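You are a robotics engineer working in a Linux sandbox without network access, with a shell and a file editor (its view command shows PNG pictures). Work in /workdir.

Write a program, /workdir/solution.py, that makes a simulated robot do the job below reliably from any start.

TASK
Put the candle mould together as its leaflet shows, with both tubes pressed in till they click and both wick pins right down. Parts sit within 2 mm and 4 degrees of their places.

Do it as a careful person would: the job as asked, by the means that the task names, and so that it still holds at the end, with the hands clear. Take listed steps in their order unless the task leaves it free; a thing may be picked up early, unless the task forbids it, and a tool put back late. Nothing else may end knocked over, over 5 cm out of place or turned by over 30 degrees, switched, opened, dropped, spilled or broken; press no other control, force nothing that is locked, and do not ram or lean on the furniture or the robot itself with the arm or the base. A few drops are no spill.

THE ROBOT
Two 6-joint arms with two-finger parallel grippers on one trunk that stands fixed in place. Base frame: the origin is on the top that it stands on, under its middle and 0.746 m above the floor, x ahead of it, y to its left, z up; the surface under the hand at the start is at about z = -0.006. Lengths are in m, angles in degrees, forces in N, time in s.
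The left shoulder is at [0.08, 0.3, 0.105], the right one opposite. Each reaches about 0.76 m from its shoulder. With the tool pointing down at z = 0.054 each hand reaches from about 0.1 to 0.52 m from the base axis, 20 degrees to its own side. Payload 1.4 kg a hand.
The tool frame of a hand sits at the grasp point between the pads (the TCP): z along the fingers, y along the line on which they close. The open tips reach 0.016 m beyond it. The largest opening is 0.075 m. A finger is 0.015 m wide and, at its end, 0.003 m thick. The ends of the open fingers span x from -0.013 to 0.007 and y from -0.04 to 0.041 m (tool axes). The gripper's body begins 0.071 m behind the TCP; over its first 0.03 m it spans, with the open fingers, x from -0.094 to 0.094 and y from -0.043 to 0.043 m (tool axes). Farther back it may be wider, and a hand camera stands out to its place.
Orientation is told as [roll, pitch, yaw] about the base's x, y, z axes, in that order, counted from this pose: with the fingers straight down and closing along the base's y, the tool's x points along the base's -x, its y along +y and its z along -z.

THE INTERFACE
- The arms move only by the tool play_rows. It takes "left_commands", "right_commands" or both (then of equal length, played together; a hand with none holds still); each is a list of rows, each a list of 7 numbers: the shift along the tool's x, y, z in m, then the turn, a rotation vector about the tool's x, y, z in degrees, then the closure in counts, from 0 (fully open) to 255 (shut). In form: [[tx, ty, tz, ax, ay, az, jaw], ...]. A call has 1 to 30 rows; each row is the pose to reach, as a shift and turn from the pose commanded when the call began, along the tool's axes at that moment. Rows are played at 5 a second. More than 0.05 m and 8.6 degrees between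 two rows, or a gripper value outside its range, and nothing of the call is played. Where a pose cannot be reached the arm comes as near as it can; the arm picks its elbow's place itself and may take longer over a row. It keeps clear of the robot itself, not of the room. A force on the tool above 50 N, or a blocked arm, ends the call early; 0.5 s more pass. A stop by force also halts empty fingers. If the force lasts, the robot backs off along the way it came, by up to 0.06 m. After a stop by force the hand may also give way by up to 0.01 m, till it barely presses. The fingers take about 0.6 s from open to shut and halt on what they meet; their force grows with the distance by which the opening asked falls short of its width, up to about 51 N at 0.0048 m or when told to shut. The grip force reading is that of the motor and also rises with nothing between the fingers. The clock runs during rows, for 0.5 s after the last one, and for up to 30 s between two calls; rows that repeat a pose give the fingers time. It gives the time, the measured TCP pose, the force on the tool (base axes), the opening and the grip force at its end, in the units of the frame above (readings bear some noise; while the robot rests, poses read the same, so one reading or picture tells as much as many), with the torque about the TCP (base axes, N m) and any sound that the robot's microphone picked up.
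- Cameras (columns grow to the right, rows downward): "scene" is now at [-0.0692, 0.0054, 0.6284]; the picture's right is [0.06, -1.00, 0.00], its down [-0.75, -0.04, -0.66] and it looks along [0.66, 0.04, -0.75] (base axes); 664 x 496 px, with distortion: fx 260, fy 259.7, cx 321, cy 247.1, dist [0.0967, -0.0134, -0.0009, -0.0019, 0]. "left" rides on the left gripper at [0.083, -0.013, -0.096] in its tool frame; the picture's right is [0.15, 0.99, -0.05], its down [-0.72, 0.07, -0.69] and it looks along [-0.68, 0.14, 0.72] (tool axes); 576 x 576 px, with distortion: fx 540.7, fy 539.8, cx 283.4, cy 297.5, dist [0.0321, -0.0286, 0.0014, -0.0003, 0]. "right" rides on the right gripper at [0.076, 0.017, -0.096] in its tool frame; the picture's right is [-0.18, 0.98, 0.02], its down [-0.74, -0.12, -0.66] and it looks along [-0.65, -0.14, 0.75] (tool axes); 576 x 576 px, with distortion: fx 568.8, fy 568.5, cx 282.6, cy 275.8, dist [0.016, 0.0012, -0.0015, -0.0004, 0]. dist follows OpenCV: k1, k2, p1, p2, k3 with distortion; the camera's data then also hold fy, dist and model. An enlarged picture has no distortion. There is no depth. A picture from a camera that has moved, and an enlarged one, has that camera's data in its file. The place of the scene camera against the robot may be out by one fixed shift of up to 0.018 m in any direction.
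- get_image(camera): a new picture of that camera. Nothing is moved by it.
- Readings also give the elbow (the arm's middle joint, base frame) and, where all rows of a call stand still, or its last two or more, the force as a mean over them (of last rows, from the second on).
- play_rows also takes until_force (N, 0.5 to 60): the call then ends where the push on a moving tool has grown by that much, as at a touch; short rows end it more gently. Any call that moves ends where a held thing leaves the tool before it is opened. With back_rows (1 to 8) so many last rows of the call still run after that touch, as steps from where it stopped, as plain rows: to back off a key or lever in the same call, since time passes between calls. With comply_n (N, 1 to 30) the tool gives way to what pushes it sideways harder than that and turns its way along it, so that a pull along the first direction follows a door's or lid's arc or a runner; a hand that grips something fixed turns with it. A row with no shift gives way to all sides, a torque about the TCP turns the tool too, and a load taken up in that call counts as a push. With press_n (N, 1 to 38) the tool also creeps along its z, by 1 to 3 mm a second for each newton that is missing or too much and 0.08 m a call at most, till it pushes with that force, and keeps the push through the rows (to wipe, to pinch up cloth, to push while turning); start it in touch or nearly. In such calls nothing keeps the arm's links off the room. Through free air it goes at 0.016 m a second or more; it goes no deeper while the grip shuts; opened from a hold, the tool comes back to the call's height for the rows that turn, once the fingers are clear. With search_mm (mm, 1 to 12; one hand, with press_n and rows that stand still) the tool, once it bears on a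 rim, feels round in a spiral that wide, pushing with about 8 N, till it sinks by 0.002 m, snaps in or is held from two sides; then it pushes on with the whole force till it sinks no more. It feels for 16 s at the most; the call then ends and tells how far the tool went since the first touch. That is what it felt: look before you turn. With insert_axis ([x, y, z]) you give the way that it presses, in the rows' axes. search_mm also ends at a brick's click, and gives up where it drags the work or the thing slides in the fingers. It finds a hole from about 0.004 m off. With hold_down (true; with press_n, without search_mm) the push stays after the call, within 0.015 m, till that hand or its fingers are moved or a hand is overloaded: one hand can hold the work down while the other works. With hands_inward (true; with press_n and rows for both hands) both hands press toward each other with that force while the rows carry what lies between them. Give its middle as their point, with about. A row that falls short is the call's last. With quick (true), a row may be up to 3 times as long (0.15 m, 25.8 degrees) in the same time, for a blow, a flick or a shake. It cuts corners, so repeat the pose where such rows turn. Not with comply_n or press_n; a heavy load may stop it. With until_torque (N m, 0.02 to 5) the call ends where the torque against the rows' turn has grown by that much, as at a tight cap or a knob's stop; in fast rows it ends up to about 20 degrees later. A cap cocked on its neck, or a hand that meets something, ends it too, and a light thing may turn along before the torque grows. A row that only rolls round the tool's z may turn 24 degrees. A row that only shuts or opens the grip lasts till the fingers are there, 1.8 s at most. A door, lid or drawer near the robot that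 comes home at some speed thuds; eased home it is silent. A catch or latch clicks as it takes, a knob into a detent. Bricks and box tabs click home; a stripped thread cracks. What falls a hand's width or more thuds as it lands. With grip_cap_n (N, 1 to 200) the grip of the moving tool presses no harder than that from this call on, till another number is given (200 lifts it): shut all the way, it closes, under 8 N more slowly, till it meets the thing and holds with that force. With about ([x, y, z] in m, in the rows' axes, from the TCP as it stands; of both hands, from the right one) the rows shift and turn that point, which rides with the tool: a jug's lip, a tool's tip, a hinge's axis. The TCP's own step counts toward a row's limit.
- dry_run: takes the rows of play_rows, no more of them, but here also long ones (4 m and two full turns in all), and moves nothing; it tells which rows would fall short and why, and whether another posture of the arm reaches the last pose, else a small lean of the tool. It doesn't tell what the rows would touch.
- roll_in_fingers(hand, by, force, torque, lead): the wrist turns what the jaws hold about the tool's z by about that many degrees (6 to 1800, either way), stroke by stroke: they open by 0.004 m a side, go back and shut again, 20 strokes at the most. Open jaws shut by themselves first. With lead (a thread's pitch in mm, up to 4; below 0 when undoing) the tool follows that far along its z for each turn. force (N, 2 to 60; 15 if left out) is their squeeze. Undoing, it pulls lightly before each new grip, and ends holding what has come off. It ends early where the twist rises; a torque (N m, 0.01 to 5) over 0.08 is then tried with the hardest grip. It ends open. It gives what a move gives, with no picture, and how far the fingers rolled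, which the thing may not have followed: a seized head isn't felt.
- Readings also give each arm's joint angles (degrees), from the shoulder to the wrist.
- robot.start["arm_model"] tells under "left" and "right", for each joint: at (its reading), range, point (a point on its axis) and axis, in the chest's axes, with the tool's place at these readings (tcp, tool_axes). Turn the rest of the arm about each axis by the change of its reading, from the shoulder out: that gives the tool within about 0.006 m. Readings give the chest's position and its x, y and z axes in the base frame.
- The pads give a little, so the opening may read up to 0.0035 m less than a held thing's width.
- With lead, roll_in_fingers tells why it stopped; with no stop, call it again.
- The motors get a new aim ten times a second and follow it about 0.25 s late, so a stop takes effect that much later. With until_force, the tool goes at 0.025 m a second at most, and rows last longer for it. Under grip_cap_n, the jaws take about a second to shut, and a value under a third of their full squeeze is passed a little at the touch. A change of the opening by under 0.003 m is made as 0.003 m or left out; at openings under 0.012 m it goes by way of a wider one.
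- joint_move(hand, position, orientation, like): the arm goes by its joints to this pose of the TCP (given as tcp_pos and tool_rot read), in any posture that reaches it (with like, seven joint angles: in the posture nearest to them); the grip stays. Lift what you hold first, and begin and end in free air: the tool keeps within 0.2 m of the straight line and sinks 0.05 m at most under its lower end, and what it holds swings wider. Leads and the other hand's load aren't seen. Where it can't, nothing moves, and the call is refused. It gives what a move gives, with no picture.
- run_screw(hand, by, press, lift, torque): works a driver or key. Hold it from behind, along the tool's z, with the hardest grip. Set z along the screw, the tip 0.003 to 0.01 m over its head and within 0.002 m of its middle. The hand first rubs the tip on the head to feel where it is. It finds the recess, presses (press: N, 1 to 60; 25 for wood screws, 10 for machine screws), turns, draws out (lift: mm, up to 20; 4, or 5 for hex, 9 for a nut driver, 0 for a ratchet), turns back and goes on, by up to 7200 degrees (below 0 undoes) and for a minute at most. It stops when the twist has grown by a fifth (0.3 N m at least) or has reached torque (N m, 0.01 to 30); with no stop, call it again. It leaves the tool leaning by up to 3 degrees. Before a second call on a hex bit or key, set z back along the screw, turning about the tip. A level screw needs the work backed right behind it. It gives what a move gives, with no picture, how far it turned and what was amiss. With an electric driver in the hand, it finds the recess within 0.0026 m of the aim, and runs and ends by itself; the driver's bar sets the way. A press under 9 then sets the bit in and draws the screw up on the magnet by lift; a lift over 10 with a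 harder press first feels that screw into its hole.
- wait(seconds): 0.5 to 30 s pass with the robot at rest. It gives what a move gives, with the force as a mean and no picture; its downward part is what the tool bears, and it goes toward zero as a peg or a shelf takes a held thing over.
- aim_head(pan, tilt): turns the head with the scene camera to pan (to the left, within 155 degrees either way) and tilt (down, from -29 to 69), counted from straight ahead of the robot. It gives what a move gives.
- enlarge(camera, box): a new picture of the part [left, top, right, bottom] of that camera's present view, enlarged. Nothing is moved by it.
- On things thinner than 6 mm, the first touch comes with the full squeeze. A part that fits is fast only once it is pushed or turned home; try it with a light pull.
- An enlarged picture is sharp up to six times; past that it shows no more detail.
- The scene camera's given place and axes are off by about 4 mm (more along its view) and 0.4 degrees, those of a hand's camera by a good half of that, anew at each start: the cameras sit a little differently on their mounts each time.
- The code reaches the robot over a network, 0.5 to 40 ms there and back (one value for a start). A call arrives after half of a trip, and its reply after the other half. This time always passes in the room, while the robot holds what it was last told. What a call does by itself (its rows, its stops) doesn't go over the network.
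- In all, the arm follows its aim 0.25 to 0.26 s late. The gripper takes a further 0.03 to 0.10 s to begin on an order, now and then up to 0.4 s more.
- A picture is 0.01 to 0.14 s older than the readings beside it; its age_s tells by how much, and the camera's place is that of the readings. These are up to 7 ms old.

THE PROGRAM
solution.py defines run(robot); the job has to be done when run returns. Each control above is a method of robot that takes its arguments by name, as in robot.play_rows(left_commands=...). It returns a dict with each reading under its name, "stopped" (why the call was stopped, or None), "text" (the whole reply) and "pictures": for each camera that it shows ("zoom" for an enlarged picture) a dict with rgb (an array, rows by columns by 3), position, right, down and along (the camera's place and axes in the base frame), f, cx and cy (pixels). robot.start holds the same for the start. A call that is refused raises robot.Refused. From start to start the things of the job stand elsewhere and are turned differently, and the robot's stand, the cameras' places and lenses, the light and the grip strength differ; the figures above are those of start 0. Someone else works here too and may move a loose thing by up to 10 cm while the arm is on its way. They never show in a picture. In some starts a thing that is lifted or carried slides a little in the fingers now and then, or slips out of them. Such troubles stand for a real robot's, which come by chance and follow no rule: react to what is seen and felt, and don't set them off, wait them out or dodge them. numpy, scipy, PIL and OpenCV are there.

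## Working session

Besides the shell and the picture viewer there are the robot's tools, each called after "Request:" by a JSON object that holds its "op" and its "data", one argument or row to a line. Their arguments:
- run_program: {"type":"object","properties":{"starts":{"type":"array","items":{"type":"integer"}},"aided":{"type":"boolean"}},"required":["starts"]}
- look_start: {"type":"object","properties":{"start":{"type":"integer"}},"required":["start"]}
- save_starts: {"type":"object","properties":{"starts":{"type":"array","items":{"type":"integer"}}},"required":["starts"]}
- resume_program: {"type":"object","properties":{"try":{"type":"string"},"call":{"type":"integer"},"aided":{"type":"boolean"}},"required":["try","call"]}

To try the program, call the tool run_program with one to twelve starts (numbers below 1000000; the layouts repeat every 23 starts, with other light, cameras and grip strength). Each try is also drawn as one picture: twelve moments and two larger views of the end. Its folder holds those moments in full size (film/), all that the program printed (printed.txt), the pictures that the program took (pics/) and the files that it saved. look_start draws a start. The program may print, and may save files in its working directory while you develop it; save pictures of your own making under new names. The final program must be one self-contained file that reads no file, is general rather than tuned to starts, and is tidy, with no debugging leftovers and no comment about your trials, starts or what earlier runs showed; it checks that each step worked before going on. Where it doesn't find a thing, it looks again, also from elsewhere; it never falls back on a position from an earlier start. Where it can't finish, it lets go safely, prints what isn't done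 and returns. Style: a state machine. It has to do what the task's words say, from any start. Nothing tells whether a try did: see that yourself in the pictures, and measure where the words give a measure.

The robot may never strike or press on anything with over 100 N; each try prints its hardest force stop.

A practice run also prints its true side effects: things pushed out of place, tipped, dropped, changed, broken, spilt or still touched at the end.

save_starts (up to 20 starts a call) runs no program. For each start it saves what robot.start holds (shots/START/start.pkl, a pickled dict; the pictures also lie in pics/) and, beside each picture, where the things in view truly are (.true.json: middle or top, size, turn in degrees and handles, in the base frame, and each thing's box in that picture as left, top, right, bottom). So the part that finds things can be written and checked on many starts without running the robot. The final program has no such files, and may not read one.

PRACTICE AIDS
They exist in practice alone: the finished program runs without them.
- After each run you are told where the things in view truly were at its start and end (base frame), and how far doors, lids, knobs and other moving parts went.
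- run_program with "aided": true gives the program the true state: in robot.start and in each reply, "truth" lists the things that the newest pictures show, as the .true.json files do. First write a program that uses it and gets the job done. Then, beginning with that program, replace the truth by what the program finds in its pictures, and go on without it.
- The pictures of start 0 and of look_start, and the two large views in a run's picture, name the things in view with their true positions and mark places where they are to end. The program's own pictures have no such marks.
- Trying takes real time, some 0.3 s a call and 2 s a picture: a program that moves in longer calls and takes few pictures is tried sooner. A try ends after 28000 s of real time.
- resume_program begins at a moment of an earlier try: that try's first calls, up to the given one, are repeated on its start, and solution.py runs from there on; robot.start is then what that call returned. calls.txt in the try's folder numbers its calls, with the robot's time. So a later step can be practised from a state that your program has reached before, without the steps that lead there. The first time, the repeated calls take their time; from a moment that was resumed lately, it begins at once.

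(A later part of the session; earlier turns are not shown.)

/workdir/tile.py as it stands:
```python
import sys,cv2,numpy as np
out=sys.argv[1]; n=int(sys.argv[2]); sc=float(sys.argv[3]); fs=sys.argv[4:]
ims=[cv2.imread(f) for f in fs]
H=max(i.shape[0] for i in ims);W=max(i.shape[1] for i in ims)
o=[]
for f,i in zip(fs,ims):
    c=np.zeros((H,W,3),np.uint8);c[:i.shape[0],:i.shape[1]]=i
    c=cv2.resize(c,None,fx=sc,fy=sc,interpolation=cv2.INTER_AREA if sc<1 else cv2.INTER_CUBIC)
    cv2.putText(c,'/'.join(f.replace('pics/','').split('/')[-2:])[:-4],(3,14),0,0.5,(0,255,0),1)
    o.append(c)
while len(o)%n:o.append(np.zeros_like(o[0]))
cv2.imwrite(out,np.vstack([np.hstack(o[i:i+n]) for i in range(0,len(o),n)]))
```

Request:
{"op": "run_program", "data": {
  "starts": [0,7,8,19],
  "aided": true
}}

```text
start 0: the program ran to its end; ended at 41 s after 68 calls; force stops 0; side effects: none; picture: runs/006_start0/film.png
truly, at the start (base frame, m): candle mould foot middle [0.3, 0.073, 0.007], turned -85.0 degrees; copper pouring pan middle [0.413, 0.263, 0.005], turned -92.0 degrees; wooden wick bridge middle [0.364, -0.043, 0.003], turned 6.0 degrees; wick pin middle [0.387, 0.099, 0.056], turned -62.0 degrees; wick pin middle [0.409, 0.062, 0.056], turned -62.0 degrees; tin mould tube middle [0.295, 0.278, 0.032], turned -72.0 degrees; tin mould tube middle [0.196, 0.169, 0.032], turned -89.0 degrees; small wheel middle [0.397, -0.266, 0.034], turned -83.0 degrees; blue steel anchor middle [0.488, -0.253, 0.031], turned -83.0 degrees; peg board middle [0.378, -0.217, 0.01], turned -83.0 degrees; minute wheel middle [0.385, -0.166, 0.034], turned -83.0 degrees; great wheel middle [0.287, -0.228, 0.034], turned -83.0 degrees; clock back plate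 middle [0.384, -0.431, 0.058], turned -83.0 degrees; escape wheel middle [0.477, -0.157, 0.034], turned -83.0 degrees; candle mould leaflet middle [0.575, 0.206, 0.117], turned -79.0 degrees; wick pin block middle [0.399, 0.081, 0.013], turned 28.0 degrees
truly, at the end (base frame, m): candle mould foot middle [0.3, 0.073, 0.007], turned -85.0 degrees; copper pouring pan middle [0.413, 0.263, 0.005], turned -92.0 degrees; wooden wick bridge middle [0.364, -0.043, 0.003], turned 6.0 degrees; wick pin middle [0.387, 0.099, 0.056], turned -62.0 degrees; wick pin middle [0.409, 0.062, 0.056], turned -62.0 degrees; tin mould tube middle [0.295, 0.278, 0.032], turned -72.0 degrees; tin mould tube middle [0.196, 0.169, 0.032], turned -89.0 degrees; wick pin block middle [0.399, 0.081, 0.013], turned 28.0 degrees; great wheel middle [0.287, -0.228, 0.034], turned -83.0 degrees; minute wheel middle [0.385, -0.166, 0.034], turned -83.0 degrees; peg board middle [0.378, -0.217, 0.01], turned -83.0 degrees; escape wheel middle [0.477, -0.157, 0.034], turned -83.0 degrees; blue steel anchor middle [0.488, -0.253, 0.031], turned -83.0 degrees
pan left [0.335 0.3   0.151] 11.142099430545871
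tube left [0.174 0.267 0.151] 10.276449214093468
foot left [0.23  0.11  0.152] 9.014168499196522
foot left [0.263 0.166 0.15 ] 15.703594308001076
foot left [0.213 0.061 0.152] 16.02968180630656
foot left [0.172 0.157 0.15 ] 19.1943756369046
foot left [0.306 0.17  0.153] 20.647779299704414
foot left [0.23  0.181 0.153] 15.226017319195641
foot left [0.172 0.089 0.153] 15.320470737415562
pin left [0.269 0.147 0.152] 32.75676102561009
bridge right [ 0.247 -0.12   0.122] 36.72236798845508
foot right [ 0.226 -0.091  0.131] 38.01120939576654
foot right [0.213 0.028 0.15 ] 15.592859711415292
foot right [ 0.271 -0.039  0.15 ] 21.28958832803349
foot right [ 0.261 -0.026  0.15 ] 15.195040972035029
foot right [0.174 0.001 0.15 ] 23.186031262172488

start 7: the program ran to its end; ended at 41 s after 68 calls; force stops 0; side effects: none; picture: runs/006_start7/film.png
truly, at the start (base frame, m): candle mould foot middle [0.313, 0.09, 0.004], turned -47.0 degrees; copper pouring pan middle [0.461, 0.251, 0.002], turned -121.0 degrees; wooden wick bridge middle [0.258, -0.082, 0.0], turned -48.0 degrees; wick pin middle [0.435, 0.062, 0.055], turned -77.0 degrees; wick pin middle [0.448, 0.018, 0.055], turned -77.0 degrees; tin mould tube middle [0.428, 0.157, 0.03], turned -106.0 degrees; tin mould tube middle [0.231, 0.294, 0.03], turned -96.0 degrees; blue steel anchor middle [0.432, -0.294, 0.029], turned -92.0 degrees; small wheel middle [0.347, -0.293, 0.029], turned -92.0 degrees; escape wheel middle [0.437, -0.204, 0.029], turned -92.0 degrees; minute wheel middle [0.35, -0.199, 0.029], turned -92.0 degrees; peg board middle [0.336, -0.245, 0.006], turned -92.0 degrees; great wheel middle [0.251, -0.242, 0.029], turned -92.0 degrees; clock back plate middle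 [0.288, -0.444, 0.046], turned -95.0 degrees; clockwork leaflet middle [0.591, -0.453, 0.126], turned -91.0 degrees; wick pin block middle [0.44, 0.041, 0.011], turned 13.0 degrees
truly, at the end (base frame, m): candle mould foot middle [0.313, 0.09, 0.004], turned -47.0 degrees; copper pouring pan middle [0.461, 0.251, 0.002], turned -121.0 degrees; wooden wick bridge middle [0.258, -0.082, 0.0], turned -48.0 degrees; wick pin middle [0.435, 0.062, 0.055], turned -77.0 degrees; wick pin middle [0.448, 0.018, 0.055], turned -77.0 degrees; tin mould tube middle [0.428, 0.157, 0.03], turned -106.0 degrees; tin mould tube middle [0.231, 0.294, 0.03], turned -96.0 degrees; wick pin block middle [0.44, 0.041, 0.011], turned 13.0 degrees; minute wheel middle [0.35, -0.199, 0.029], turned -92.0 degrees; great wheel middle [0.251, -0.242, 0.029], turned -92.0 degrees; peg board middle [0.336, -0.245, 0.006], turned -92.0 degrees; escape wheel middle [0.437, -0.204, 0.029], turned -92.0 degrees; small wheel middle [0.347, -0.293, 0.029], turned -92.0 degrees; candle mould leaflet middle [0.624, 0.008, 0.126], turned -93.0 degrees; blue steel anchor middle [0.432, -0.294, 0.029], turned -92.0 degrees
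pan left [0.367 0.298 0.153] 9.683876980418452
tube left [0.286 0.182 0.153] 24.668754834473013
foot left [0.227 0.128 0.151] 9.324000870726074
foot left [0.263 0.198 0.151] 14.640619243556367
foot left [0.214 0.065 0.151] 16.18267112039318
foot left [0.158 0.173 0.151] 16.255537966334078
foot left [0.317 0.201 0.151] 16.987513122215027
foot left [0.223 0.207 0.152] 13.701516085467244
foot left [0.165 0.096 0.152] 14.313036393700388
pin left [0.296 0.119 0.152] 35.008780614476656
bridge right [ 0.171 -0.13   0.122] 30.971386169887047
foot right [ 0.24  -0.018  0.132] 41.9935103697002
foot right [0.249 0.076 0.153] 7.793202723847938
foot right [0.26  0.009 0.153] 18.96056309107506
foot right [0.264 0.029 0.152] 10.866641961699738
foot right [0.211 0.058 0.152] 20.28824051513724

start 8: the program crashed; ended at 29 s after 47 calls; force stops 0; side effects: none; picture: runs/006_start8/film.png
truly, at the start (base frame, m): candle mould foot middle [0.26, 0.041, 0.013], turned -100.0 degrees; copper pouring pan middle [0.439, 0.19, 0.011], turned -86.0 degrees; wooden wick bridge middle [0.193, -0.071, 0.009], turned -43.0 degrees; wick pin middle [0.374, 0.029, 0.068], turned -81.0 degrees; wick pin middle [0.384, -0.021, 0.068], turned -81.0 degrees; tin mould tube middle [0.309, 0.198, 0.042], turned -109.0 degrees; tin mould tube middle [0.332, 0.264, 0.042], turned -126.0 degrees; escape wheel middle [0.376, -0.251, 0.035], turned -108.0 degrees; blue steel anchor middle [0.349, -0.334, 0.034], turned -108.0 degrees; minute wheel middle [0.297, -0.224, 0.035], turned -108.0 degrees; small wheel middle [0.27, -0.311, 0.035], turned -108.0 degrees; peg board middle [0.272, -0.264, 0.014], turned -108.0 degrees; great wheel middle [0.194, -0.239, 0.035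], turned -108.0 degrees; clockwork leaflet middle [0.48, -0.533, 0.126], turned -102.0 degrees; clock back plate middle [0.232, -0.478, 0.062], turned -110.0 degrees; wick pin block middle [0.38, 0.003, 0.02], turned 9.0 degrees
truly, at the end (base frame, m): candle mould foot middle [0.26, 0.041, 0.013], turned -100.0 degrees; copper pouring pan middle [0.439, 0.19, 0.011], turned -86.0 degrees; wooden wick bridge middle [0.193, -0.071, 0.009], turned -43.0 degrees; wick pin middle [0.374, 0.029, 0.068], turned -81.0 degrees; wick pin middle [0.384, -0.021, 0.068], turned -81.0 degrees; tin mould tube middle [0.309, 0.198, 0.042], turned -109.0 degrees; tin mould tube middle [0.332, 0.264, 0.042], turned -126.0 degrees; clock back plate middle [0.232, -0.478, 0.062], turned -110.0 degrees; small wheel middle [0.27, -0.311, 0.035], turned -108.0 degrees; great wheel middle [0.194, -0.239, 0.035], turned -108.0 degrees; blue steel anchor middle [0.349, -0.334, 0.034], turned -108.0 degrees; peg board middle [0.272, -0.264, 0.014], turned -108.0 degrees; minute wheel middle [0.297, -0.224, 0.035], turned -108.0 degrees; escape wheel middle [0.376, -0.251, 0.035], turned -108.0 degrees; clock dial middle [0.224, -0.688, 0.004], turned -107.0 degrees; clockwork leaflet middle [0.48, -0.533, 0.126], turned -102.0 degrees
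pan left [0.406 0.248 0.153] 7.050651659714454
tube left [0.226 0.247 0.153] 17.9617535210905
foot left [0.233 0.098 0.151] 8.929180604497756
foot left [0.27  0.113 0.152] 16.202434462574203
foot left [0.186 0.077 0.152] 15.73801241540197
foot left [0.19  0.152 0.153] 20.556964925089506
foot left [0.289 0.093 0.153] 22.745105187587683
foot left [0.249 0.148 0.153] 16.331580881310266
foot left [0.171 0.102 0.153] 16.4343429603463
pin left [0.316 0.098 0.151] 36.156802086250465
bridge right [ 0.116 -0.19   0.122] 18.506062636454278
Traceback (most recent call last):
  File "solution.py", line 84, in run
    look('right',tr['wooden wick bridge'][0]['centre'],25,0.25,'bridge',0.09,z=0.12)
    ~~~~^^^^^^^^^^^^^^^^^^^^^^^^^^^^^^^^^^^^^^^^^^^^^^^^^^^^^^^^^^^^^^^^^^^^^^^^^^^^
  File "solution.py", line 64, in look
    robot.joint_move(hand=h,position=p.tolist(),orientation=rpy(R));last[0]=robot.wait(seconds=0.5)
    ~~~~~~~~~~~~~~~~^^^^^^^^^^^^^^^^^^^^^^^^^^^^^^^^^^^^^^^^^^^^^^^
Refused: it found no way there; nothing moved

start 19: the program crashed; ended at 26 s after 45 calls; force stops 0; side effects: none; picture: runs/006_start19/film.png
truly, at the start (base frame, m): candle mould foot middle [0.282, 0.058, 0.012], turned -103.0 degrees; copper pouring pan middle [0.438, 0.268, 0.01], turned -70.0 degrees; wooden wick bridge middle [0.231, -0.093, 0.008], turned 7.0 degrees; wick pin middle [0.436, 0.096, 0.066], turned -84.0 degrees; wick pin middle [0.441, 0.046, 0.066], turned -84.0 degrees; tin mould tube middle [0.353, 0.214, 0.04], turned -73.0 degrees; tin mould tube middle [0.272, 0.231, 0.04], turned -108.0 degrees; blue steel anchor middle [0.397, -0.295, 0.039], turned -96.0 degrees; small wheel middle [0.309, -0.288, 0.037], turned -96.0 degrees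; escape wheel middle [0.408, -0.203, 0.037], turned -96.0 degrees; minute wheel middle [0.32, -0.191, 0.037], turned -96.0 degrees; peg board middle [0.302, -0.238, 0.015], turned -96.0 degrees; great wheel middle [0.215, -0.229, 0.037], turned -96.0 degrees; clockwork leaflet middle [0.542, -0.47, 0.137], turned -96.0 degrees; clock back plate middle [0.255, -0.454, 0.058], turned -89.0 degrees; wick pin block middle [0.436, 0.071, 0.019], turned 6.0 degrees
truly, at the end (base frame, m): candle mould foot middle [0.282, 0.058, 0.012], turned -103.0 degrees; copper pouring pan middle [0.438, 0.268, 0.01], turned -70.0 degrees; wooden wick bridge middle [0.231, -0.093, 0.008], turned 7.0 degrees; wick pin middle [0.436, 0.096, 0.066], turned -84.0 degrees; wick pin middle [0.441, 0.046, 0.066], turned -84.0 degrees; tin mould tube middle [0.353, 0.214, 0.04], turned -73.0 degrees; tin mould tube middle [0.272, 0.231, 0.04], turned -108.0 degrees; wick pin block middle [0.436, 0.071, 0.019], turned 6.0 degrees; clock back plate middle [0.255, -0.454, 0.058], turned -89.0 degrees; small wheel middle [0.309, -0.288, 0.037], turned -96.0 degrees; great wheel middle [0.215, -0.229, 0.037], turned -96.0 degrees; candle mould leaflet middle [0.604, 0.067, 0.137], turned -98.0 degrees; peg board middle [0.302, -0.238, 0.015], turned -96.0 degrees; blue steel anchor middle [0.397, -0.295, 0.039], turned -96.0 degrees; minute wheel middle [0.32, -0.191, 0.037], turned -96.0 degrees; escape wheel middle [0.408, -0.203, 0.037], turned -96.0 degrees
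pan left [0.358 0.298 0.153] 10.137117539626182
tube left [0.243 0.22  0.151] 20.991088625996486
foot left [0.213 0.094 0.154] 8.497425522954245
foot left [0.246 0.151 0.152] 15.200367918950766
foot left [0.201 0.047 0.151] 16.274287634520594
foot left [0.162 0.141 0.151] 19.84630779304976
foot left [0.289 0.155 0.153] 20.799020246515745
foot left [0.217 0.162 0.152] 15.755313607078188
foot left [0.161 0.076 0.152] 15.73129933896657
pin left [0.333 0.126 0.151] 36.14095083966416
Traceback (most recent call last):
  File "solution.py", line 82, in run
    zoom('left',p,tr['wooden wick bridge'][0]['centre'],0.09,'bridge')
    ~~~~^^^^^^^^^^^^^^^^^^^^^^^^^^^^^^^^^^^^^^^^^^^^^^^^^^^^^^^^^^^^^^
  File "solution.py", line 52, in zoom
    r=robot.enlarge(camera=cam,box=[int(u[0]-w),int(u[1]-h),int(u[0]+w),int(u[1]+h)])
Refused: -56 is not a number from 0 to 576
```

```bash
cd /workdir; ls runs/006_start0/pics | grep -v json | tr '\n' ' '; python3 tile.py v/a.jpg 3 0.85 $(ls runs/006_start0/pics/*zoom.png | sed -n '1p;9,14p') $(ls runs/006_start7/pics/*zoom.png | sed -n '1p;12p')
```

```text
000_left.png 000_right.png 000_scene.png 004_scene.png 005_zoom.png 006_zoom.png 007_zoom.png 008_zoom.png 009_zoom.png 010_zoom.png 013_left.png 014_zoom.png 017_left.png 018_zoom.png 022_left.png 023_zoom.png 026_left.png 030_left.png 033_left.png 036_left.png 040_left.png 043_left.png 047_left.png 048_zoom.png 049_zoom.png 053_right.png 054_zoom.png 058_right.png 059_zoom.png 060_zoom.png 061_zoom.png 064_right.png 068_right.png 071_right.png 074_right.png 
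```

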